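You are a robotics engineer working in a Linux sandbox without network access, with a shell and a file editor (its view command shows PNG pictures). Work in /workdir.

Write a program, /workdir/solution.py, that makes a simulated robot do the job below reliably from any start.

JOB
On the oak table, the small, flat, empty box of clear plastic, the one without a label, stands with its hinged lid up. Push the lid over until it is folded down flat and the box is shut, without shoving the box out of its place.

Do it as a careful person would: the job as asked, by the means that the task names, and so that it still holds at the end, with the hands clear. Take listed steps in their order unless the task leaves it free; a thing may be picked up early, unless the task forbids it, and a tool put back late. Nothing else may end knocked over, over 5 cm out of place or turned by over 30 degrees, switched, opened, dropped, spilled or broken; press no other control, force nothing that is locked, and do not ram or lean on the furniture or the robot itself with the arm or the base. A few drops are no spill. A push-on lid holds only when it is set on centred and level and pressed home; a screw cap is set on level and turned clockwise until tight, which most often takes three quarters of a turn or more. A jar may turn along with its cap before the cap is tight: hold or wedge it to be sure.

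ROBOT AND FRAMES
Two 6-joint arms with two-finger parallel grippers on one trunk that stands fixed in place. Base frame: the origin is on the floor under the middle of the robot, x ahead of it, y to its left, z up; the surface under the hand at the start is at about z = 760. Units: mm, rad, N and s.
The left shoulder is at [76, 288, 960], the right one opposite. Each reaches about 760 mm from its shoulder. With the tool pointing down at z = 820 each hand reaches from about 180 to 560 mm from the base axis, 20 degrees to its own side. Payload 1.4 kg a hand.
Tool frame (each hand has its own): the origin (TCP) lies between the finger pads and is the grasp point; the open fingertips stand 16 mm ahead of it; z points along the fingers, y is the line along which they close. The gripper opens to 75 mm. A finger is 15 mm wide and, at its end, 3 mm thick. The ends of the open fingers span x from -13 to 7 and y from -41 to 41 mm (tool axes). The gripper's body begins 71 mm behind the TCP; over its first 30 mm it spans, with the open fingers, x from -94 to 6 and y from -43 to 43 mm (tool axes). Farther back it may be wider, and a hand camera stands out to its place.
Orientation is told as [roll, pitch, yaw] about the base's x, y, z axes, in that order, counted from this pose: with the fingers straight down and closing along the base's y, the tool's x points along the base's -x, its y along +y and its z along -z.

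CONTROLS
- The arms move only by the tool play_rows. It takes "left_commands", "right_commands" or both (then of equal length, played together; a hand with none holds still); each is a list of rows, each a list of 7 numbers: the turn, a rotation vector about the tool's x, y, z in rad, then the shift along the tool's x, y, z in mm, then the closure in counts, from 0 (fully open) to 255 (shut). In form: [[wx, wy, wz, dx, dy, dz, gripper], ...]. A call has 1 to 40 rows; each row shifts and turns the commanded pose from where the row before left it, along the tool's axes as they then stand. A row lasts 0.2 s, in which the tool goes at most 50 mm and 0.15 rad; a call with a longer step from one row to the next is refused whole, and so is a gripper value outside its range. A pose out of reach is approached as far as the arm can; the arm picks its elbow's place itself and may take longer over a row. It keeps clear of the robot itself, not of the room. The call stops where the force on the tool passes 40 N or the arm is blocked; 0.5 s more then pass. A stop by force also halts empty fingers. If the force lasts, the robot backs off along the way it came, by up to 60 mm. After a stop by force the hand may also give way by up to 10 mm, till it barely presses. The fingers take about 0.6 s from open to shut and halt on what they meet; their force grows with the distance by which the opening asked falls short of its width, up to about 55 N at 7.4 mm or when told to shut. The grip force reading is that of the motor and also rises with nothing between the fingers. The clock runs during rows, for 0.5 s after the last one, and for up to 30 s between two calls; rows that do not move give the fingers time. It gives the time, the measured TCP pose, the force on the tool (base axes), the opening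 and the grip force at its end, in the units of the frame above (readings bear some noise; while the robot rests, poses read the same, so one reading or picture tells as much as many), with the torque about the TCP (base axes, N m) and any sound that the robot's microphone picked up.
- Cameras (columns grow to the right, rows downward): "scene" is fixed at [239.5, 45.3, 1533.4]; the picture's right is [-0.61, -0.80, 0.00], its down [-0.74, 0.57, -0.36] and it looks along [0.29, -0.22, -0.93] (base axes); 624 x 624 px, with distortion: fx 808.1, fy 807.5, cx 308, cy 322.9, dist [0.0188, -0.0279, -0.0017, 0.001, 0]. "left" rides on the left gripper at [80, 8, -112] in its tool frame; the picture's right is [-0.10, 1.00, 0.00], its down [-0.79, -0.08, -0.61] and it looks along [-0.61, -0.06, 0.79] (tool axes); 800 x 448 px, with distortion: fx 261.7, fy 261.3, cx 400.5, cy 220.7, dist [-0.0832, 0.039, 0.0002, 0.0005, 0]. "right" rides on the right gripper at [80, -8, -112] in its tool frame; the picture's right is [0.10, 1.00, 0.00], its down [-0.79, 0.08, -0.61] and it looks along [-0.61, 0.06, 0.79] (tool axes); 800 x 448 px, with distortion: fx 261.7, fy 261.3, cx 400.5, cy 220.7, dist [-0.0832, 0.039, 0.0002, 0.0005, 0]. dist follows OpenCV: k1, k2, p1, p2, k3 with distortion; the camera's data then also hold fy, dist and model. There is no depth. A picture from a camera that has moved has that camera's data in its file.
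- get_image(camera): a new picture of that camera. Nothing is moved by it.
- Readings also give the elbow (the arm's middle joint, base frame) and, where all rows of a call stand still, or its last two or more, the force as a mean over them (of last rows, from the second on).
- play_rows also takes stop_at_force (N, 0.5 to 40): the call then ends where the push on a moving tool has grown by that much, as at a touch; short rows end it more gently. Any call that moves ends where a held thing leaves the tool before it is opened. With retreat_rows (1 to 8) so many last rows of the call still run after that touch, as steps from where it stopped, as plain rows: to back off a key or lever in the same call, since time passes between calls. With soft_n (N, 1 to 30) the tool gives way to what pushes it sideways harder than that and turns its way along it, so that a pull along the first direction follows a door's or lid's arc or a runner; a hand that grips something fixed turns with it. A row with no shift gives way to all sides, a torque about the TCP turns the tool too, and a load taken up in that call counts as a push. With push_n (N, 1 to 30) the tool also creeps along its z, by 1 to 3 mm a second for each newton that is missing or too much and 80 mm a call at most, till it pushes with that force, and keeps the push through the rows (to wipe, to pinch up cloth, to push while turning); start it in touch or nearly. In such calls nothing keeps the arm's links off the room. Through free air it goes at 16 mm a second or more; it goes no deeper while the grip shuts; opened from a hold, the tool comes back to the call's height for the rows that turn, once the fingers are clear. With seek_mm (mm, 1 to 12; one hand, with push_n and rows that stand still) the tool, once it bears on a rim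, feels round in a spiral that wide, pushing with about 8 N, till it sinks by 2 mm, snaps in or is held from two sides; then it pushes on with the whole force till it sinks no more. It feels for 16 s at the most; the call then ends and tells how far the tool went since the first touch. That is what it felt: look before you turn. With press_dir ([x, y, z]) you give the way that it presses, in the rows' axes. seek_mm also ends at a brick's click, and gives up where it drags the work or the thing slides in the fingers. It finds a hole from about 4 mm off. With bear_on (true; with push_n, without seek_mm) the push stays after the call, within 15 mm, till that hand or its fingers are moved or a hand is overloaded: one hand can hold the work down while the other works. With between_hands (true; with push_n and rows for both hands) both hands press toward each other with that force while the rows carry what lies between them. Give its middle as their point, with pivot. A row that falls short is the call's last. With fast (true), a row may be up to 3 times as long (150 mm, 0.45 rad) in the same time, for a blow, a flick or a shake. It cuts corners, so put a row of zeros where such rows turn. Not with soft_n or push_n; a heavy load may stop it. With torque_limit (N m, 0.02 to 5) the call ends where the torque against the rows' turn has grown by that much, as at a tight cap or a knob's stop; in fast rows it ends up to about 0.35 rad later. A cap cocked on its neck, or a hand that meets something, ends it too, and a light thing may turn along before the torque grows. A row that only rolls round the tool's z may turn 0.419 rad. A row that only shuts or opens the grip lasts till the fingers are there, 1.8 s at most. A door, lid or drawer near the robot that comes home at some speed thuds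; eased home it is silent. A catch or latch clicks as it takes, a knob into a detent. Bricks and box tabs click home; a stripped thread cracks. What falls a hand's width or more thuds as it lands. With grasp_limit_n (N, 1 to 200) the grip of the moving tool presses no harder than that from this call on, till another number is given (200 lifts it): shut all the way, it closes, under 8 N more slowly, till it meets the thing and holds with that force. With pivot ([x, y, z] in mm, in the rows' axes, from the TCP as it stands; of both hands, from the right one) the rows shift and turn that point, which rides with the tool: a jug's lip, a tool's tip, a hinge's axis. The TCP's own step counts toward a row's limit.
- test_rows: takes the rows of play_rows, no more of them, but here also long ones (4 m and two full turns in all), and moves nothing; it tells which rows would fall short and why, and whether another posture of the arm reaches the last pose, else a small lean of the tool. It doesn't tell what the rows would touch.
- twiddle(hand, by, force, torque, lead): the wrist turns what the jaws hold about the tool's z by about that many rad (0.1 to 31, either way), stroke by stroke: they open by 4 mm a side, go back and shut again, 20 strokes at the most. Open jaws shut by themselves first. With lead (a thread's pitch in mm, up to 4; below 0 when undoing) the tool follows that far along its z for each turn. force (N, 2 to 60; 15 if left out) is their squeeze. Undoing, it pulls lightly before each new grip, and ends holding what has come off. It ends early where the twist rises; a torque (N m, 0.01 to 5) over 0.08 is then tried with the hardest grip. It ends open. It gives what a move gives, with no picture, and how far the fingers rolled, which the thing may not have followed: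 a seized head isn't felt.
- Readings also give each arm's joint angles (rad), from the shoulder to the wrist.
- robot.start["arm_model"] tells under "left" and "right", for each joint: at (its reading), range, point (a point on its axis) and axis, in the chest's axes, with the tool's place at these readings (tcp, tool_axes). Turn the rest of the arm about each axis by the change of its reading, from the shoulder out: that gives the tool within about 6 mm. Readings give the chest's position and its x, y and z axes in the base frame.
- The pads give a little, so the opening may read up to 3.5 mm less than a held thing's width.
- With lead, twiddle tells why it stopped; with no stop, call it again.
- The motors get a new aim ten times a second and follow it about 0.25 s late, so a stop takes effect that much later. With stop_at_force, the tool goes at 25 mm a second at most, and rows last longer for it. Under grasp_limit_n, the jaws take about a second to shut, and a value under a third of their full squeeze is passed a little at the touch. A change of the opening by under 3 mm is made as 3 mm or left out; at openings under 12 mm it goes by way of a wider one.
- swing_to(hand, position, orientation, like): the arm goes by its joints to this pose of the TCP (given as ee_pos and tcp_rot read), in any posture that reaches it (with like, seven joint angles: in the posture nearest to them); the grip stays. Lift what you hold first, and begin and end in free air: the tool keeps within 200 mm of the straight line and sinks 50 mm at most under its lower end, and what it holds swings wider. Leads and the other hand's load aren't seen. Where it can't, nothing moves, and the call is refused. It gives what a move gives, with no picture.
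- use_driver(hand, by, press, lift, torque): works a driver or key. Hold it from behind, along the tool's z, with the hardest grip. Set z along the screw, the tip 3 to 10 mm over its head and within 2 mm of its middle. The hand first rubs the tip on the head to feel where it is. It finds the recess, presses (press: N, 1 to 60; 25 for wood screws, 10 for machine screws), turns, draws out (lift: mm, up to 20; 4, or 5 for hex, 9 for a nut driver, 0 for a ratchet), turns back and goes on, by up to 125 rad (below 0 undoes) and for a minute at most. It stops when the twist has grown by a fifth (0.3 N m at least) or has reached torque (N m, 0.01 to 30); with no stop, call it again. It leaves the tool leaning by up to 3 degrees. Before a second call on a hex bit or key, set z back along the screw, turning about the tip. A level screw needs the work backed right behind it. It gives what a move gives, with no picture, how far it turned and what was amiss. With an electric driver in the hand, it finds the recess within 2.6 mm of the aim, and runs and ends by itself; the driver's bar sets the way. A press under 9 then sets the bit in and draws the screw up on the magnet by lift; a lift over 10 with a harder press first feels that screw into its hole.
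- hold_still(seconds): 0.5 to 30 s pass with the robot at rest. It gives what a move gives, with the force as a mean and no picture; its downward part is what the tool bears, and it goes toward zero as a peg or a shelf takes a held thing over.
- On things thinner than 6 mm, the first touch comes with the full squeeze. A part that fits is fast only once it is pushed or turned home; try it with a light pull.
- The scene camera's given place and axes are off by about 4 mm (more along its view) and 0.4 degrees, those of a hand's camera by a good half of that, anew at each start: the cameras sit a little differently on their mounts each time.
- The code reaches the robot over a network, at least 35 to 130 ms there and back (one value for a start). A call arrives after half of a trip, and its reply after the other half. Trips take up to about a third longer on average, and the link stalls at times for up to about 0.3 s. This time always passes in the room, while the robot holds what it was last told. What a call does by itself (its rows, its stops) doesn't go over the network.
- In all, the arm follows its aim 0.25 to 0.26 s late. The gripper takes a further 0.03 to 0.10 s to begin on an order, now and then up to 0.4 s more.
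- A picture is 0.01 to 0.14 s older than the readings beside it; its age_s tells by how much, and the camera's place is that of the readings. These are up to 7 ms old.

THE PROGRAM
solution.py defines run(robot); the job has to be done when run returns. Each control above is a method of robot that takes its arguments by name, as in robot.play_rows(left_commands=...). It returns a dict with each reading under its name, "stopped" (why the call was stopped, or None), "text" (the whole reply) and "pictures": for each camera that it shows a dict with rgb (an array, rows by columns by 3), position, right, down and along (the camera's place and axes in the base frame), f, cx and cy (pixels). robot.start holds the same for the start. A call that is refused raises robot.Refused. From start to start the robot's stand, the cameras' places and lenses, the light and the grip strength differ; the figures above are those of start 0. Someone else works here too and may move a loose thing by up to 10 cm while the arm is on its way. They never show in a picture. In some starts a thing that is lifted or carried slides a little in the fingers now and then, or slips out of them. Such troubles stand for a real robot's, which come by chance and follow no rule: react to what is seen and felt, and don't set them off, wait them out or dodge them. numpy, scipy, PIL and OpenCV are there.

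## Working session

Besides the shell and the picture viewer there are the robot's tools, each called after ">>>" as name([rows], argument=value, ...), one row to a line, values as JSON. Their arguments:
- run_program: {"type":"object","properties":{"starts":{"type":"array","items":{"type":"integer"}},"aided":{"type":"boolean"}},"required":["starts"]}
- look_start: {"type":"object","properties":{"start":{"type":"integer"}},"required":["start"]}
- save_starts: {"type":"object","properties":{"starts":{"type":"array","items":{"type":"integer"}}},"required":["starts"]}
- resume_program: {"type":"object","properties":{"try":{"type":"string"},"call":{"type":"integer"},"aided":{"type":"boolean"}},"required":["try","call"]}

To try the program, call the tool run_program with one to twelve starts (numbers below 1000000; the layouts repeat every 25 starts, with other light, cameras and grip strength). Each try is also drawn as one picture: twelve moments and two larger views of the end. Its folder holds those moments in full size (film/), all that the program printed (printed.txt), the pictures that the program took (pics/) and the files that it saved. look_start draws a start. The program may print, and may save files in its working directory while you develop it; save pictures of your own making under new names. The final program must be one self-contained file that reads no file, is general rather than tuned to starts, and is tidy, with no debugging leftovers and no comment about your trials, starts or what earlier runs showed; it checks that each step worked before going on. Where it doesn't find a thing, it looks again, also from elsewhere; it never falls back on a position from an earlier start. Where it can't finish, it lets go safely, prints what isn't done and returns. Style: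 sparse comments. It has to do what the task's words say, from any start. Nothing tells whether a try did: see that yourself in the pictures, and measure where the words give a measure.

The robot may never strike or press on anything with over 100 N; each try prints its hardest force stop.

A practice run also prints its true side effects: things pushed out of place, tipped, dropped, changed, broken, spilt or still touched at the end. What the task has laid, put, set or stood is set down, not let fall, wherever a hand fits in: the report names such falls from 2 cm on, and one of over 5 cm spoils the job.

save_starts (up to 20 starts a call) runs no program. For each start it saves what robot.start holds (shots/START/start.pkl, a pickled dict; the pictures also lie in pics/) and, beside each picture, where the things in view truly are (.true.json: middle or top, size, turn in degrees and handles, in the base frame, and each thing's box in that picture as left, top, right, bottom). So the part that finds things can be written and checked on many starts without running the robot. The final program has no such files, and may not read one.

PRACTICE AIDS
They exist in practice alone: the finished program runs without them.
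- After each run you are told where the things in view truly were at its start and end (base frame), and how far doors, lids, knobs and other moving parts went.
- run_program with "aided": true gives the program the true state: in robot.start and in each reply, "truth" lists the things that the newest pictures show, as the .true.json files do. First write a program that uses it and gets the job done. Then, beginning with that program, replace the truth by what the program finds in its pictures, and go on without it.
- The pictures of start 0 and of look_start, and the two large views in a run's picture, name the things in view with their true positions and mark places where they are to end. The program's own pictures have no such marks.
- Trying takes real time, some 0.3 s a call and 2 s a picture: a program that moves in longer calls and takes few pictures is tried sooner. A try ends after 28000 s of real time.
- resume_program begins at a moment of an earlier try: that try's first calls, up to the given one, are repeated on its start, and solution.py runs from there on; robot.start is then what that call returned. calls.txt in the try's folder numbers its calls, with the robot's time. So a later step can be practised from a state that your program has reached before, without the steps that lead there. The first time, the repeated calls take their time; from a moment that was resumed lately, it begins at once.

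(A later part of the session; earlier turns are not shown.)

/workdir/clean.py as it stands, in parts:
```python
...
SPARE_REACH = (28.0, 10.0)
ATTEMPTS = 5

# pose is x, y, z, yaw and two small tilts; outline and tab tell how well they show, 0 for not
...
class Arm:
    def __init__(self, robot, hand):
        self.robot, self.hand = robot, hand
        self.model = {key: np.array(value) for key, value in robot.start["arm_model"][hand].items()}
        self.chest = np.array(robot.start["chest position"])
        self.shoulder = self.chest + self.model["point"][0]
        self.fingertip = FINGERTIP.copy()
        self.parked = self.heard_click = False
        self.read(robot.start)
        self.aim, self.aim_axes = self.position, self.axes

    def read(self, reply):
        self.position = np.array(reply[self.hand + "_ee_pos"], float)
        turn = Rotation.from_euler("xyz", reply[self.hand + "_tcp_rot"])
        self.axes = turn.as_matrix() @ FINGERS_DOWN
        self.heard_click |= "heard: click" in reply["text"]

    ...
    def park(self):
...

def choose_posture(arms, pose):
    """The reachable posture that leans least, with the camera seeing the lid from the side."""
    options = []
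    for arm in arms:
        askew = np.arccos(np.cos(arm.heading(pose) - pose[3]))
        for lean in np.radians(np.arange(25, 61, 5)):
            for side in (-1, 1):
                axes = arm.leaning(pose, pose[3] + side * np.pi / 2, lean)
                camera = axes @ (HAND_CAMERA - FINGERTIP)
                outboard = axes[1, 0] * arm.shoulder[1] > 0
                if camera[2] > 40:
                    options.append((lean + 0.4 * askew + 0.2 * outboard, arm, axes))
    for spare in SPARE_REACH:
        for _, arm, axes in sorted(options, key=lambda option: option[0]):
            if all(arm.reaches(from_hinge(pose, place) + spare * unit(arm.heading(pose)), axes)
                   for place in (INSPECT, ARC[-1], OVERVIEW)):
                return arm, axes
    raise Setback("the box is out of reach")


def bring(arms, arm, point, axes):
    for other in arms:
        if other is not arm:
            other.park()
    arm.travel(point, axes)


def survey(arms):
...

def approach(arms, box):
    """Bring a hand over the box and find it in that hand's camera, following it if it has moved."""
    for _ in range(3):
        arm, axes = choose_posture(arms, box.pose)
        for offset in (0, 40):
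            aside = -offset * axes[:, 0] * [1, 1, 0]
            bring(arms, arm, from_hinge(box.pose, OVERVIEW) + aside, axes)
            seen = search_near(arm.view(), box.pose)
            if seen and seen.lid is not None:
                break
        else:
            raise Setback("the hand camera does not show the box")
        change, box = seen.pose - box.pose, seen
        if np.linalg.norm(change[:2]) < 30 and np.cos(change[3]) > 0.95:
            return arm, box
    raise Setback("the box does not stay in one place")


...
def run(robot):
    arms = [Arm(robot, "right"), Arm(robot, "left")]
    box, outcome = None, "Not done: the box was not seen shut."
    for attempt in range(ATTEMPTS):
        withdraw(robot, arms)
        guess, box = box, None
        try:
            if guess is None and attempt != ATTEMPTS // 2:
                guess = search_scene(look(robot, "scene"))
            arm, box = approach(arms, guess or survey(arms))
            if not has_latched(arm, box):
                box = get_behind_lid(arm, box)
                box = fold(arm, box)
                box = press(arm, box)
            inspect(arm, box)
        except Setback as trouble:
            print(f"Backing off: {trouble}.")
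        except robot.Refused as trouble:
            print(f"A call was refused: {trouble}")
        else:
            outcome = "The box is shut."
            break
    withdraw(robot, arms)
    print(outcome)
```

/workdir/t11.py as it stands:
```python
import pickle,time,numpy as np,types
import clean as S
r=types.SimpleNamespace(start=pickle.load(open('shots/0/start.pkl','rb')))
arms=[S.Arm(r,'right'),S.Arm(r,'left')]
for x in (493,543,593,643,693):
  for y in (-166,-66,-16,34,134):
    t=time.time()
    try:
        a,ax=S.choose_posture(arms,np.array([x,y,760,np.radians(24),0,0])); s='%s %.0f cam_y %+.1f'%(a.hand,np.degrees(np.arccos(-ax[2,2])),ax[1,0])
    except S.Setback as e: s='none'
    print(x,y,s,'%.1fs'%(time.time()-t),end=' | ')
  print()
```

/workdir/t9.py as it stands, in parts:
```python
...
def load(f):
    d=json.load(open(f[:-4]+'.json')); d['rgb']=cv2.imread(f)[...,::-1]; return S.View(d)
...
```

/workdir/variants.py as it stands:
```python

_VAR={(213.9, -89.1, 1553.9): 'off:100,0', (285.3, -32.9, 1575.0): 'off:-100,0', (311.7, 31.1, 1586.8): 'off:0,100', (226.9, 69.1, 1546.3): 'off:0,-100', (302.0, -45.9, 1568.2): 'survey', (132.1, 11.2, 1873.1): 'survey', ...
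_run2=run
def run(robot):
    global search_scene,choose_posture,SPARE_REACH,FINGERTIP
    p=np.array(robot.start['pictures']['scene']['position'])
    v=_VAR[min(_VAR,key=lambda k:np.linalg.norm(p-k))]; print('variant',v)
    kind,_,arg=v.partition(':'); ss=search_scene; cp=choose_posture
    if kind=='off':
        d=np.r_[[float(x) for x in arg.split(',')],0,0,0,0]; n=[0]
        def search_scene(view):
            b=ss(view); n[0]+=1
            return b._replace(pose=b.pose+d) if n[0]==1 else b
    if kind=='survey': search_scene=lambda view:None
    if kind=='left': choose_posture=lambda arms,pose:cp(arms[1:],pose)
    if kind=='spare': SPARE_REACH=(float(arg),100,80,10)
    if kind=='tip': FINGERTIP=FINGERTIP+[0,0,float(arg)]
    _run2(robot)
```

>>> run_program(starts=[41,42,43])

```text
start 41: the program ran to its end; ended at 113 s after 59 calls; force stops 0; side effects: none; picture: runs/013_start41/film.png
truly, at the start (base frame, mm): flat parts box lid middle [575.0, -25.0, 789.0], turned to 90.0 degrees (shut 0.0, open 170.0); insulating tape middle [445.0, -40.0, 769.0], turned 90.0 degrees; servo extension lead middle [559.0, 173.0, 761.0]; corner zip bag middle [545.0, 235.0, 761.0], turned 90.0 degrees; parts tray middle [455.0, 370.0, 770.0], turned 88.0 degrees; silver can motor middle [597.0, 130.0, 767.0], turned -10.0 degrees; pliers middle [453.0, -249.0, 768.0], turned 94.0 degrees; purple speed controller middle [606.0, 84.0, 765.0], turned 62.0 degrees; fan bag middle [593.0, 35.0, 762.0], turned 90.0 degrees; flat parts box middle [593.0, -16.0, 765.0], turned 114.0 degrees; small cooling fan middle [616.0, 32.0, 762.0], turned 90.0 degrees; black controller lead middle [635.0, 105.0, 761.0]; small red plug middle [591.0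, -44.0, 762.0], turned 105.0 degrees; 300 mAh battery pack middle [550.0, 372.0, 765.0], turned 84.0 degrees; silver hex driver middle [574.0, -76.0, 763.0], turned 90.0 degrees; 300 mAh pack plug middle [528.0, 406.0, 763.0], turned -168.0 degrees
truly, at the end (base frame, mm): flat parts box lid middle [586.0, -20.0, 786.0], turned to 48.6 degrees (shut 0.0, open 170.0); black cap screw middle [428.0, 319.0, 766.0], turned 88.0 degrees; pliers middle [453.0, -249.0, 768.0], turned 94.0 degrees; black cap screw middle [465.0, 317.0, 766.0], turned 88.0 degrees; parts tray middle [455.0, 370.0, 770.0], turned 88.0 degrees; black cap screw middle [471.0, 331.0, 766.0], turned 88.0 degrees; black cap screw middle [480.0, 319.0, 766.0], turned 88.0 degrees; black cap screw middle [485.0, 334.0, 766.0], turned 88.0 degrees; long silver screw middle [505.0, 296.0, 762.0], turned 90.0 degrees; long silver screw middle [526.0, 290.0, 762.0], turned 90.0 degrees; hex driver middle [420.0, 540.0, 766.0], turned 94.0 degrees; corner zip bag middle [545.0, 235.0, 761.0], turned 90.0 degrees; insulating tape middle [445.0, -40.0, 769.0], turned 90.0 degrees; brown screw carton lid middle [575.0, -298.0, 773.0], turned 93.0 degrees; 300 mAh battery pack middle [550.0, 372.0, 765.0], turned 84.0 degrees; brown screw carton middle [575.0, -298.0, 768.0], turned 93.0 degrees
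truly, parts that move: flat parts box lid turns from 0 (shut) to 170 (open) degrees: 90 at the start, 48.6 to 90 on the way, 48.6 at the end; labelled parts box lid turns from 0 (shut) to 170 (open) degrees: -0 at the start, -0 to -0 on the way, -0 at the end
variant tip:15
Backing off: the lid does not follow the fingertip.
Backing off: the hand camera does not show the box.
Backing off: the box was not found.
Backing off: the hand camera does not show the box.
Backing off: the hand camera does not show the box.
Not done: the box was not seen shut.

start 42: the program ran to its end; ended at 54 s after 43 calls; force stops 0; side effects: none; picture: runs/013_start42/film.png
truly, at the start (base frame, mm): flat parts box lid middle [575.0, 25.0, 789.0], turned to 90.0 degrees (shut 0.0, open 170.0); pliers middle [453.0, -199.0, 768.0], turned 94.0 degrees; insulating tape middle [445.0, 10.0, 769.0], turned 90.0 degrees; servo extension lead middle [559.0, 223.0, 761.0]; deep-dish wheel middle [586.0, -183.0, 765.0], turned 100.0 degrees; brown screw carton lid middle [575.0, -248.0, 773.0], turned 93.0 degrees; corner zip bag middle [545.0, 285.0, 761.0], turned 90.0 degrees; brown screw carton middle [575.0, -248.0, 768.0], turned 93.0 degrees; silver can motor middle [597.0, 180.0, 767.0], turned -10.0 degrees; deep-dish wheel middle [605.0, -123.0, 765.0], turned -11.0 degrees; silver hex driver middle [574.0, -26.0, 763.0], turned 90.0 degrees; purple speed controller middle [606.0, 134.0, 765.0], turned 62.0 degrees; deep-dish wheel middle [617.0, -158.0, 765.0], turned -48.0 degrees; fan bag middle [593.0, 85.0, 762.0], turned 90.0 degrees; servo socket middle [613.0, 204.0, 762.0], turned 30.0 degrees; flat parts box middle [593.0, 34.0, 765.0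], turned 114.0 degrees
truly, at the end (base frame, mm): flat parts box lid middle [592.0, 33.0, 773.0], turned to -0.0 degrees (shut 0.0, open 170.0); pliers middle [453.0, -199.0, 768.0], turned 94.0 degrees; parts tray middle [455.0, 420.0, 770.0], turned 88.0 degrees; corner zip bag middle [545.0, 285.0, 761.0], turned 90.0 degrees; servo extension lead middle [559.0, 223.0, 761.0]; brown screw carton lid middle [575.0, -248.0, 773.0], turned 93.0 degrees; brown screw carton middle [575.0, -248.0, 768.0], turned 93.0 degrees; 300 mAh battery pack middle [550.0, 422.0, 765.0], turned 84.0 degrees; 300 mAh pack plug middle [528.0, 456.0, 763.0], turned -168.0 degrees; insulating tape middle [445.0, 10.0, 769.0], turned 90.0 degrees; hex driver middle [420.0, 590.0, 766.0], turned 94.0 degrees; deep-dish wheel middle [586.0, -183.0, 765.0], turned 100.0 degrees; silver can motor middle [597.0, 180.0, 767.0], turned -10.0 degrees; bare-ended red wire middle [598.0, 192.0, 762.0]; grey parts carton lid middle [610.0, -406.0, 787.0], turned -178.0 degrees; servo socket middle [613.0, 204.0, 762.0], turned 30.0 degrees
truly, parts that move: flat parts box lid turns from 0 (shut) to 170 (open) degrees: 90 at the start, -0 to 90 on the way, -0 at the end; labelled parts box lid turns from 0 (shut) to 170 (open) degrees: -0 at the start, -0 to -0 on the way, -0 at the end
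variant tip:7
The box is shut.

start 43: the program ran to its end; ended at 81 s after 60 calls; force stops 0; side effects: none; picture: runs/013_start43/film.png
truly, at the start (base frame, mm): flat parts box lid middle [575.0, -25.0, 789.0], turned to 90.0 degrees (shut 0.0, open 170.0); pliers middle [453.0, -249.0, 768.0], turned 94.0 degrees; insulating tape middle [445.0, -40.0, 769.0], turned 90.0 degrees; deep-dish wheel middle [586.0, -233.0, 765.0], turned 100.0 degrees; brown screw carton lid middle [575.0, -298.0, 773.0], turned 93.0 degrees; silver hex driver middle [574.0, -76.0, 763.0], turned 90.0 degrees; brown screw carton middle [575.0, -298.0, 768.0], turned 93.0 degrees; deep-dish wheel middle [605.0, -173.0, 765.0], turned -11.0 degrees; deep-dish wheel middle [617.0, -208.0, 765.0], turned -48.0 degrees; servo extension lead middle [559.0, 173.0, 761.0]; grey-spoked wheel middle [628.0, -147.0, 764.0], turned 63.0 degrees; small red plug middle [591.0, -44.0, 762.0], turned 105.0 degrees; corner zip bag middle [545.0, 235.0, 761.0], turned 90.0 degrees; long silver screw middle [505.0, 296.0, 762.0], turned 90.0 degrees; black cap screw middle [471.0, 331.0, 766.0], turned 88.0 degrees; deep-dish wheel middle [634.0, -237.0, 765.0], turned -122.0 degrees
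truly, at the end (base frame, mm): flat parts box lid middle [592.0, -17.0, 773.0], turned to -0.0 degrees (shut 0.0, open 170.0); pliers middle [453.0, -249.0, 768.0], turned 94.0 degrees; parts tray middle [455.0, 370.0, 770.0], turned 88.0 degrees; black cap screw middle [471.0, 331.0, 766.0], turned 88.0 degrees; long silver screw middle [505.0, 296.0, 762.0], turned 90.0 degrees; long silver screw middle [526.0, 290.0, 762.0], turned 90.0 degrees; hex driver middle [420.0, 540.0, 766.0], turned 94.0 degrees; corner zip bag middle [545.0, 235.0, 761.0], turned 90.0 degrees; 300 mAh pack plug middle [528.0, 406.0, 763.0], turned -168.0 degrees; 300 mAh battery pack middle [550.0, 372.0, 765.0], turned 84.0 degrees; insulating tape middle [445.0, -40.0, 769.0], turned 90.0 degrees; brown screw carton lid middle [575.0, -298.0, 773.0], turned 93.0 degrees; red battery lead middle [546.0, 401.0, 764.0]; brown screw carton middle [575.0, -298.0, 768.0], turned 93.0 degrees; black battery lead middle [548.0, 403.0, 764.0]; servo extension lead middle [559.0, 173.0, 761.0]
truly, parts that move: flat parts box lid turns from 0 (shut) to 170 (open) degrees: 90 at the start, -0 to 90 on the way, -0 at the end; labelled parts box lid turns from 0 (shut) to 170 (open) degrees: -0 at the start, -0 to -0 on the way, -0 at the end
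variant tip:11
Backing off: the lid does not follow the fingertip.
The box is shut.
```

```bash
cd /workdir && for s in 41 42 43; do echo == $s; grep -oE '^search_near|lid [-0-9.None]+|click' runs/013_start$s/trace.txt | sed 's/lid //' | tr '\n' ' '; echo; done
```

```text
== 41
90.0 search_near 88.0 88.0 89.0 89.5 89.5 87.0 74.0 60.5 50.5 search_near None search_near None search_near None search_near search_near search_near search_near search_near search_near search_near 52.0 search_near None search_near None 52.0 search_near None search_near None 
== 42
90.0 search_near 86.5 88.0 89.0 89.5 88.0 84.0 70.0 53.5 37.0 34.5 35.0 30.0 19.5 20.5 15.5 7.5 click -1.0 0.0 
== 43
88.5 search_near 86.5 86.5 88.0 88.5 89.0 None None search_near 75.5 77.5 75.5 76.0 76.0 76.0 64.5 47.5 33.5 33.5 32.5 29.5 21.5 21.5 19.0 14.5 click 0.0 0.0 
```

```bash
cd /workdir && sed -E 's/ t=[0-9.]+//; s/lean //; s/lag \[[^]]*\]//' runs/013_start41/trace.txt | sed -n '10,13p' | cut -c1-130; python3 - <<'EOF'
import glob,cv2,numpy as np
fs=sorted(glob.glob('runs/013_start41/pics/*_right.png'))[9:13]
cv2.imwrite('m1.png',np.hstack([cv2.resize(cv2.imread(f)[70:230,350:490],None,fx=2.5,fy=2.5,interpolation=cv2.INTER_CUBIC)[::-1,::-1] for f in fs]))
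EOF
```

```text
track [592.  -13.8 766.4] [22.7  1.7  5.7] o0.46 lid 50.5 t0.21 right tip [21.  -0.9 10.6]  25 q4 1.05
search_near [611.1 -13.4 740.1] [10.7 -0.7 -8.2] o0.46 lid None t0.09 right tip [-50.2 -37.7 122. ]  25 q4 1.28
search_near [592.3  -8.5 772.7] [20.9  1.   3.8] o0.57 lid None t0.05 right tip [-29.7 -50.5  98.7]  25 q4 1.25
search_near [616.2 -10.4 739.9] [12.5 -9.6 -0.9] o0.48 lid None t0.06 right tip [-44.1 -21.4 147. ]  29 q4 1.44
```

View /workdir/m1.png

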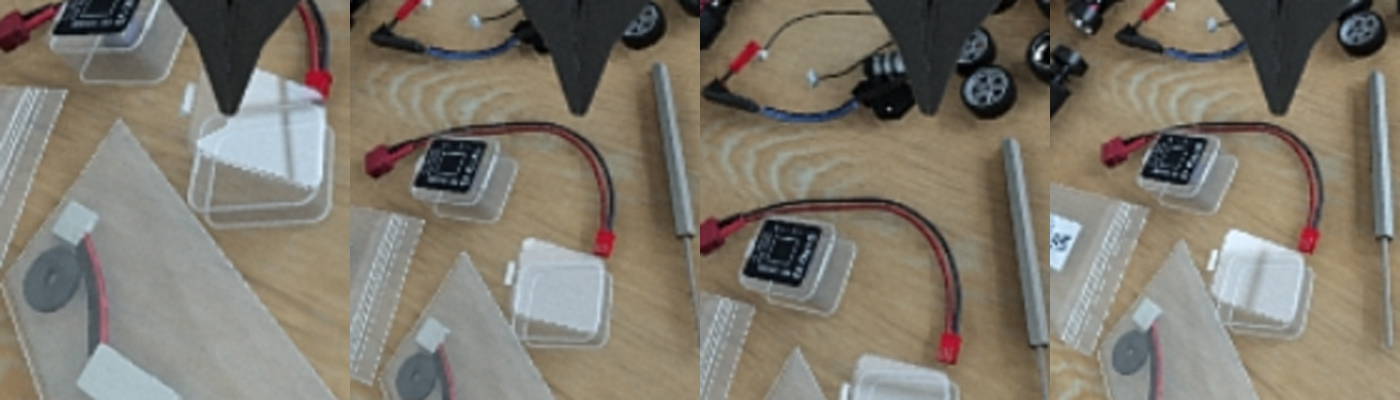

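```bash
cd /workdir && cp clean.py clean_v7.py && python3 - <<'EOF'
import pickle
print(pickle.load(open('shots/0/start.pkl','rb'))['arm_model']['right']['range'])
s=open('clean.py').read()
def rep(a,b):
    global s
    assert s.count(a)==1,(a,s.count(a))
    s=s.replace(a,b)
rep('def choose_posture(arms, pose):','def choose_posture(arms, pose, outboard):')
rep('''                outboard = axes[1, 0] * arm.shoulder[1] > 0
                if camera[2] > 40:
                    options.append((lean + 0.4 * askew + 0.2 * outboard, arm, axes))
''','''                wrong_side = (axes[1, 0] * arm.shoulder[1] > 0) != outboard
                if camera[2] > 40:
                    options.append((lean + 0.4 * askew + 0.3 * wrong_side, arm, axes))
''')
rep('def approach(arms, box):','def approach(arms, box, outboard):')
rep('choose_posture(arms, box.pose)','choose_posture(arms, box.pose, outboard)')
rep('''ATTEMPTS = 5
''','''
# Per attempt: whether the scene camera does the search, and whether the hand camera stands outboard.
ATTEMPTS = ((True, False), (True, False), (True, True), (False, False), (True, True), (True, False))
''')
rep('for attempt in range(ATTEMPTS):','for use_scene, outboard in ATTEMPTS:')
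rep('if guess is None and attempt != ATTEMPTS // 2:','if guess is None and use_scene:')
rep('guess or survey(arms))','guess or survey(arms), outboard)')
rep('''    for other in arms:
        if other is not arm:
            other.park()
''','''    # A wide roll goes by way of the parking pose, or it might run into the wrist's stop.
    wide_roll = Rotation.from_matrix(arm.axes.T @ axes).magnitude() > 2
    for other in arms:
        if other is not arm or wide_roll:
            other.park()
''')
open('clean.py','w').write(s)
v=open('variants.py').read()
v=v.replace("lambda arms,pose:cp(arms[1:],pose)","lambda arms,pose,o:cp(arms,pose,True)").replace("'left'","'outboard'").replace("'survey',","'outboard',")
open('variants.py','w').write(v)
EOF
sed -i 's/0,0\])); s=/0,0]),O); s=/; s/^for x in (493,543,593,643,693):/for O,x in [(o,x) for o in (False,True) for x in (493,593,693)]:/' t11.py; python3 t11.py
cat clean.py hooks.py variants.py > solution.py; python3 -c "import solution; print(solution._VAR.values())"; awk 'length>100' clean.py
```

```text
[[-2.58309, 3.01942], [-1.53589, 2.05949], [0.0, 0.0], [0.03491, 3.05433], [-1.53589, 1.53589], [0.03491, 3.10669], [-2.05949, 2.05949]]
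493 -166 right 25 cam_y +0.9 0.0s | 493 -66 right 25 cam_y +0.9 0.0s | 493 -16 right 25 cam_y +0.9 0.0s | 493 34 right 25 cam_y +0.9 0.0s | 493 134 right 25 cam_y +0.9 0.0s | 
593 -166 right 25 cam_y +0.9 0.0s | 593 -66 right 25 cam_y +0.9 0.0s | 593 -16 right 25 cam_y +0.9 0.0s | 593 34 right 30 cam_y +0.9 0.0s | 593 134 right 45 cam_y +0.9 0.1s | 
693 -166 right 40 cam_y +0.9 0.1s | 693 -66 right 45 cam_y +0.9 0.1s | 693 -16 right 50 cam_y +0.9 0.2s | 693 34 right 60 cam_y +0.9 0.3s | 693 134 left 45 cam_y +0.9 0.4s | 
493 -166 right 25 cam_y -0.9 0.0s | 493 -66 right 25 cam_y -0.9 0.0s | 493 -16 right 25 cam_y -0.9 0.0s | 493 34 right 25 cam_y -0.9 0.0s | 493 134 left 25 cam_y +0.9 0.1s | 
593 -166 right 25 cam_y -0.9 0.0s | 593 -66 right 25 cam_y -0.9 0.0s | 593 -16 right 30 cam_y -0.9 0.1s | 593 34 right 35 cam_y -0.9 0.1s | 593 134 left 25 cam_y +0.9 0.1s | 
693 -166 right 35 cam_y -0.9 0.1s | 693 -66 right 45 cam_y -0.9 0.1s | 693 -16 right 50 cam_y -0.9 0.2s | 693 34 right 60 cam_y -0.9 0.4s | 693 134 left 45 cam_y +0.9 0.4s | 
dict_values(['off:100,0', 'off:-100,0', 'off:0,100', 'off:0,-100', 'outboard', 'outboard', 'outboard', 'outboard', 'tip:15', 'tip:7', 'tip:11', 'tip:-9'])
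# Per attempt: whether the scene camera does the search, and whether the hand camera stands outboard.
```

>>> run_program(starts=[41,37,39,40])

```text
start 41: the program ran to its end; ended at 40 s after 27 calls; force stops 0; side effects: none; picture: runs/014_start41/film.png
truly, at the start (base frame, mm): flat parts box lid middle [575.0, -25.0, 789.0], turned to 90.0 degrees (shut 0.0, open 170.0); insulating tape middle [445.0, -40.0, 769.0], turned 90.0 degrees; servo extension lead middle [559.0, 173.0, 761.0]; corner zip bag middle [545.0, 235.0, 761.0], turned 90.0 degrees; parts tray middle [455.0, 370.0, 770.0], turned 88.0 degrees; silver can motor middle [597.0, 130.0, 767.0], turned -10.0 degrees; pliers middle [453.0, -249.0, 768.0], turned 94.0 degrees; purple speed controller middle [606.0, 84.0, 765.0], turned 62.0 degrees; fan bag middle [593.0, 35.0, 762.0], turned 90.0 degrees; flat parts box middle [593.0, -16.0, 765.0], turned 114.0 degrees; small cooling fan middle [616.0, 32.0, 762.0], turned 90.0 degrees; black controller lead middle [635.0, 105.0, 761.0]; small red plug middle [591.0, -44.0, 762.0], turned 105.0 degrees; 300 mAh battery pack middle [550.0, 372.0, 765.0], turned 84.0 degrees; silver hex driver middle [574.0, -76.0, 763.0], turned 90.0 degrees; 300 mAh pack plug middle [528.0, 406.0, 763.0], turned -168.0 degrees
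truly, at the end (base frame, mm): flat parts box lid middle [589.0, -18.0, 773.0], turned to -0.0 degrees (shut 0.0, open 170.0); black cap screw middle [428.0, 319.0, 766.0], turned 88.0 degrees; pliers middle [453.0, -249.0, 768.0], turned 94.0 degrees; black cap screw middle [465.0, 317.0, 766.0], turned 88.0 degrees; parts tray middle [455.0, 370.0, 770.0], turned 88.0 degrees; black cap screw middle [471.0, 331.0, 766.0], turned 88.0 degrees; black cap screw middle [480.0, 319.0, 766.0], turned 88.0 degrees; black cap screw middle [485.0, 334.0, 766.0], turned 88.0 degrees; long silver screw middle [505.0, 296.0, 762.0], turned 90.0 degrees; long silver screw middle [526.0, 290.0, 762.0], turned 90.0 degrees; hex driver middle [420.0, 540.0, 766.0], turned 94.0 degrees; corner zip bag middle [545.0, 235.0, 761.0], turned 90.0 degrees; 300 mAh pack plug middle [528.0, 406.0, 763.0], turned -168.0 degrees; 300 mAh battery pack middle [550.0, 372.0, 765.0], turned 84.0 degrees; insulating tape middle [445.0, -40.0, 769.0], turned 90.0 degrees; brown screw carton lid middle [575.0, -298.0, 773.0], turned 93.0 degrees
truly, parts that move: flat parts box lid turns from 0 (shut) to 170 (open) degrees: 90 at the start, -0 to 90 on the way, -0 at the end; labelled parts box lid turns from 0 (shut) to 170 (open) degrees: -0 at the start, -0 to -0 on the way, -0 at the end
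variant tip:15
The box is shut.

start 37: the program ran to its end; ended at 68 s after 58 calls; force stops 0; side effects: none; picture: runs/014_start37/film.png
truly, at the start (base frame, mm): flat parts box lid middle [575.0, -74.0, 789.0], turned to 90.0 degrees (shut 0.0, open 170.0); insulating tape middle [445.0, -90.0, 769.0], turned 90.0 degrees; servo extension lead middle [559.0, 123.0, 761.0]; corner zip bag middle [545.0, 185.0, 761.0], turned 90.0 degrees; silver can motor middle [597.0, 80.0, 767.0], turned -10.0 degrees; bare-ended red wire middle [598.0, 92.0, 762.0]; parts tray middle [455.0, 320.0, 770.0], turned 88.0 degrees; purple speed controller middle [606.0, 34.0, 765.0], turned 62.0 degrees; servo socket middle [613.0, 105.0, 762.0], turned 30.0 degrees; fan bag middle [593.0, -15.0, 762.0], turned 90.0 degrees; black motor wire middle [620.0, 60.0, 762.0]; pliers middle [453.0, -298.0, 768.0], turned 94.0 degrees; servo plug middle [623.0, 116.0, 762.0], turned -5.0 degrees; flat parts box middle [593.0, -66.0, 765.0], turned 114.0 degrees; gold bullet plug middle [632.0, 85.0, 761.0], turned 118.0 degrees; small cooling fan middle [616.0, -18.0, 762.0], turned 90.0 degrees
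truly, at the end (base frame, mm): flat parts box lid middle [595.0, -67.0, 773.0], turned to -0.0 degrees (shut 0.0, open 170.0); black cap screw middle [428.0, 269.0, 766.0], turned 88.0 degrees; parts tray middle [455.0, 320.0, 770.0], turned 88.0 degrees; pliers middle [453.0, -298.0, 768.0], turned 94.0 degrees; black cap screw middle [465.0, 268.0, 766.0], turned 88.0 degrees; black cap screw middle [471.0, 282.0, 766.0], turned 88.0 degrees; black cap screw middle [480.0, 269.0, 766.0], turned 88.0 degrees; black cap screw middle [485.0, 284.0, 766.0], turned 88.0 degrees; hex driver middle [420.0, 490.0, 766.0], turned 94.0 degrees; long silver screw middle [505.0, 246.0, 762.0], turned 90.0 degrees; insulating tape middle [445.0, -90.0, 769.0], turned 90.0 degrees; long silver screw middle [526.0, 240.0, 762.0], turned 90.0 degrees; 300 mAh pack plug middle [528.0, 356.0, 763.0], turned -168.0 degrees; 300 mAh battery pack middle [550.0, 322.0, 765.0], turned 84.0 degrees; red battery lead middle [546.0, 351.0, 764.0]; black battery lead middle [548.0, 353.0, 764.0]
truly, parts that move: flat parts box lid turns from 0 (shut) to 170 (open) degrees: 90 at the start, -0 to 90 on the way, -0 at the end; labelled parts box lid turns from 0 (shut) to 170 (open) degrees: -0 at the start, -0 to -0 on the way, -0 at the end
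variant outboard
The box is shut.

start 39: the program ran to its end; ended at 49 s after 40 calls; force stops 0; side effects: none; picture: runs/014_start39/film.png
truly, at the start (base frame, mm): flat parts box lid middle [575.0, -24.0, 789.0], turned to 90.0 degrees (shut 0.0, open 170.0); insulating tape middle [445.0, -40.0, 769.0], turned 90.0 degrees; pliers middle [453.0, -248.0, 768.0], turned 94.0 degrees; servo extension lead middle [559.0, 173.0, 761.0]; corner zip bag middle [545.0, 235.0, 761.0], turned 90.0 degrees; parts tray middle [455.0, 370.0, 770.0], turned 88.0 degrees; silver hex driver middle [574.0, -76.0, 763.0], turned 90.0 degrees; silver can motor middle [597.0, 130.0, 767.0], turned -10.0 degrees; deep-dish wheel middle [586.0, -233.0, 765.0], turned 100.0 degrees; bare-ended red wire middle [598.0, 142.0, 762.0]; brown screw carton lid middle [575.0, -298.0, 773.0], turned 93.0 degrees; deep-dish wheel middle [605.0, -173.0, 765.0], turned -11.0 degrees; brown screw carton middle [575.0, -298.0, 768.0], turned 93.0 degrees; purple speed controller middle [606.0, 84.0, 765.0], turned 62.0 degrees; servo socket middle [613.0, 155.0, 762.0], turned 30.0 degrees; small red plug middle [591.0, -44.0, 762.0], turned 105.0 degrees
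truly, at the end (base frame, mm): flat parts box lid middle [594.0, -16.0, 773.0], turned to -0.0 degrees (shut 0.0, open 170.0); black cap screw middle [428.0, 319.0, 766.0], turned 88.0 degrees; pliers middle [453.0, -248.0, 768.0], turned 94.0 degrees; black cap screw middle [465.0, 318.0, 766.0], turned 88.0 degrees; parts tray middle [455.0, 370.0, 770.0], turned 88.0 degrees; black cap screw middle [471.0, 332.0, 766.0], turned 88.0 degrees; black cap screw middle [480.0, 319.0, 766.0], turned 88.0 degrees; black cap screw middle [485.0, 334.0, 766.0], turned 88.0 degrees; long silver screw middle [505.0, 296.0, 762.0], turned 90.0 degrees; long silver screw middle [526.0, 290.0, 762.0], turned 90.0 degrees; hex driver middle [420.0, 540.0, 766.0], turned 94.0 degrees; corner zip bag middle [545.0, 235.0, 761.0], turned 90.0 degrees; 300 mAh battery pack middle [550.0, 372.0, 765.0], turned 84.0 degrees; brown screw carton lid middle [575.0, -298.0, 773.0], turned 93.0 degrees; insulating tape middle [445.0, -40.0, 769.0], turned 90.0 degrees; brown screw carton middle [575.0, -298.0, 768.0], turned 93.0 degrees
truly, parts that move: flat parts box lid turns from 0 (shut) to 170 (open) degrees: 90 at the start, -0 to 90 on the way, -0 at the end; labelled parts box lid turns from 0 (shut) to 170 (open) degrees: -0 at the start, -0 to -0 on the way, -0 at the end
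variant outboard
The box is shut.

start 40: the program ran to its end; ended at 50 s after 38 calls; force stops 0; side effects: none; picture: runs/014_start40/film.png
truly, at the start (base frame, mm): flat parts box lid middle [575.0, 25.0, 789.0], turned to 90.0 degrees (shut 0.0, open 170.0); pliers middle [453.0, -199.0, 768.0], turned 94.0 degrees; insulating tape middle [445.0, 10.0, 769.0], turned 90.0 degrees; deep-dish wheel middle [586.0, -183.0, 765.0], turned 100.0 degrees; brown screw carton lid middle [575.0, -248.0, 773.0], turned 93.0 degrees; brown screw carton middle [575.0, -248.0, 768.0], turned 93.0 degrees; silver hex driver middle [574.0, -26.0, 763.0], turned 90.0 degrees; deep-dish wheel middle [605.0, -123.0, 765.0], turned -11.0 degrees; deep-dish wheel middle [617.0, -158.0, 765.0], turned -48.0 degrees; grey-spoked wheel middle [628.0, -97.0, 764.0], turned 63.0 degrees; small red plug middle [591.0, 6.0, 762.0], turned 105.0 degrees; deep-dish wheel middle [634.0, -187.0, 765.0], turned -122.0 degrees; grey-spoked wheel middle [649.0, -117.0, 764.0], turned 26.0 degrees; flat parts box middle [593.0, 34.0, 765.0], turned 114.0 degrees; deep-dish wheel middle [655.0, -154.0, 765.0], turned -85.0 degrees; servo extension lead middle [559.0, 223.0, 761.0]
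truly, at the end (base frame, mm): flat parts box lid middle [592.0, 33.0, 773.0], turned to -0.0 degrees (shut 0.0, open 170.0); pliers middle [453.0, -199.0, 768.0], turned 94.0 degrees; parts tray middle [455.0, 420.0, 770.0], turned 88.0 degrees; corner zip bag middle [545.0, 285.0, 761.0], turned 90.0 degrees; servo extension lead middle [559.0, 223.0, 761.0]; brown screw carton lid middle [575.0, -248.0, 773.0], turned 93.0 degrees; brown screw carton middle [575.0, -248.0, 768.0], turned 93.0 degrees; 300 mAh battery pack middle [550.0, 422.0, 765.0], turned 84.0 degrees; insulating tape middle [445.0, 10.0, 769.0], turned 90.0 degrees; hex driver middle [420.0, 590.0, 766.0], turned 94.0 degrees; deep-dish wheel middle [586.0, -183.0, 765.0], turned 100.0 degrees; silver can motor middle [597.0, 180.0, 767.0], turned -10.0 degrees; bare-ended red wire middle [598.0, 192.0, 762.0]; grey parts carton lid middle [610.0, -406.0, 787.0], turned -178.0 degrees; servo socket middle [613.0, 204.0, 762.0], turned 30.0 degrees; grey parts carton middle [610.0, -406.0, 777.0], turned -178.0 degrees
truly, parts that move: flat parts box lid turns from 0 (shut) to 170 (open) degrees: 90 at the start, -0 to 90 on the way, -0 at the end; labelled parts box lid turns from 0 (shut) to 170 (open) degrees: -0 at the start, -0 to -0 on the way, -0 at the end
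variant outboard
The box is shut.
```

```bash
cd /workdir && for s in 41 37 39 40; do echo == $s; grep -oE '^search_near|lid [-0-9.None]+|click' runs/014_start$s/trace.txt | sed 's/lid //' | tr '\n' ' '; echo; done
```

```text
== 41
90.0 search_near 88.5 88.5 89.0 89.0 89.0 87.0 76.0 None click None 0.0 
== 37
90.5 search_near 70.0 75.5 88.5 88.0 88.5 7.5 8.5 None 10.0 9.0 9.0 click 7.0 6.5 6.0 6.0 5.5 5.5 5.0 4.5 4.5 4.0 3.5 3.5 3.5 3.0 -1.5 
== 39
91.0 search_near 74.0 87.0 89.5 89.5 89.0 73.0 52.0 33.5 8.5 8.5 8.0 6.0 click 3.5 3.0 2.0 78.0 0.0 
== 40
89.5 search_near 89.5 89.5 90.5 90.0 90.0 77.0 55.0 36.0 17.0 16.5 4.5 5.0 4.0 click 1.5 5.5 1.0 
```

```bash
cd /workdir && sed -E 's/ t=[0-9.]+//; s/lean //; s/lag \[[^]]*\]//' runs/014_start37/trace.txt | sed -n '2,10p;14,15p' | cut -c1-120; python3 - <<'EOF'
import glob,cv2,numpy as np
fs=sorted(glob.glob('runs/014_start37/pics/*_right.png'))[1:]
fs=[fs[i] for i in (0,4,5,6,7,8,11,-1)]
o=[cv2.resize(cv2.imread(f)[90:250,320:480],None,fx=2.2,fy=2.2,interpolation=cv2.INTER_CUBIC)[::-1,::-1] for f in fs]
cv2.imwrite('m1.png',np.vstack([np.hstack(o[:4]),np.hstack(o[4:])]))
EOF
```

```text
search_near [593.1 -64.4 765.4] [20.5 -1.3 -1.1] o0.58 lid 70.0 t0.19 right tip [-19.2 -15.   92.5]  25 q4 1.33
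track [591.2 -64.9 765.6] [20.8 -1.5 -0.7] o0.58 lid 75.5 t0.20 right tip [-18.1   4.1  62.5]  25 q4 1.41
track [591.2 -66.9 765.4] [21.2 -2.4  0.2] o0.61 lid 88.5 t0.16 right tip [-23.2   4.3  29.4]  25 q4 1.50
track [591.4 -67.4 765.3] [21.3 -2.7  0.6] o0.62 lid 88.0 t0.15 right tip [-17.4   0.1  26.1]  25 q4 1.47
track [591.4 -66.4 765. ] [21.2 -2.1  0.6] o0.63 lid 88.5 t0.15 right tip [-8.6 -0.  24.2]  25 q4 1.41
track [591.5 -65.8 764.5] [21.4 -1.9  0.7] o0.55 lid 7.5 t0.18 right tip [ 2.1 -0.5 25.4]  25 q4 1.33
track [591.4 -65.4 764. ] [21.4 -2.4  0.3] o0.57 lid 8.5 t0.16 right tip [10.5 -1.7 21.9]  25 q4 1.27
track [591.  -64.9 764.6] [22.2 -2.3  0.9] o0.54 lid None t0.06 right tip [20.  -0.8 14.3]  25 q4 1.20
track [590.8 -64.7 764.4] [21.9 -2.2  0.6] o0.56 lid 10.0 t0.15 right tip [21.2 -1.1  9.8]  25 q4 1.19
track [590.  -64.9 765.2] [21.8 -1.6  1.1] o0.57 lid 7.0 t0.16 right tip [22.3 -0.2  6.3]  25 q4 1.19
track [590.7 -64.1 764.3] [21.3 -2.4  0.7] o0.55 lid 6.5 t0.17 right tip [21.4 -0.9  5.8]  25 q4 1.20
```

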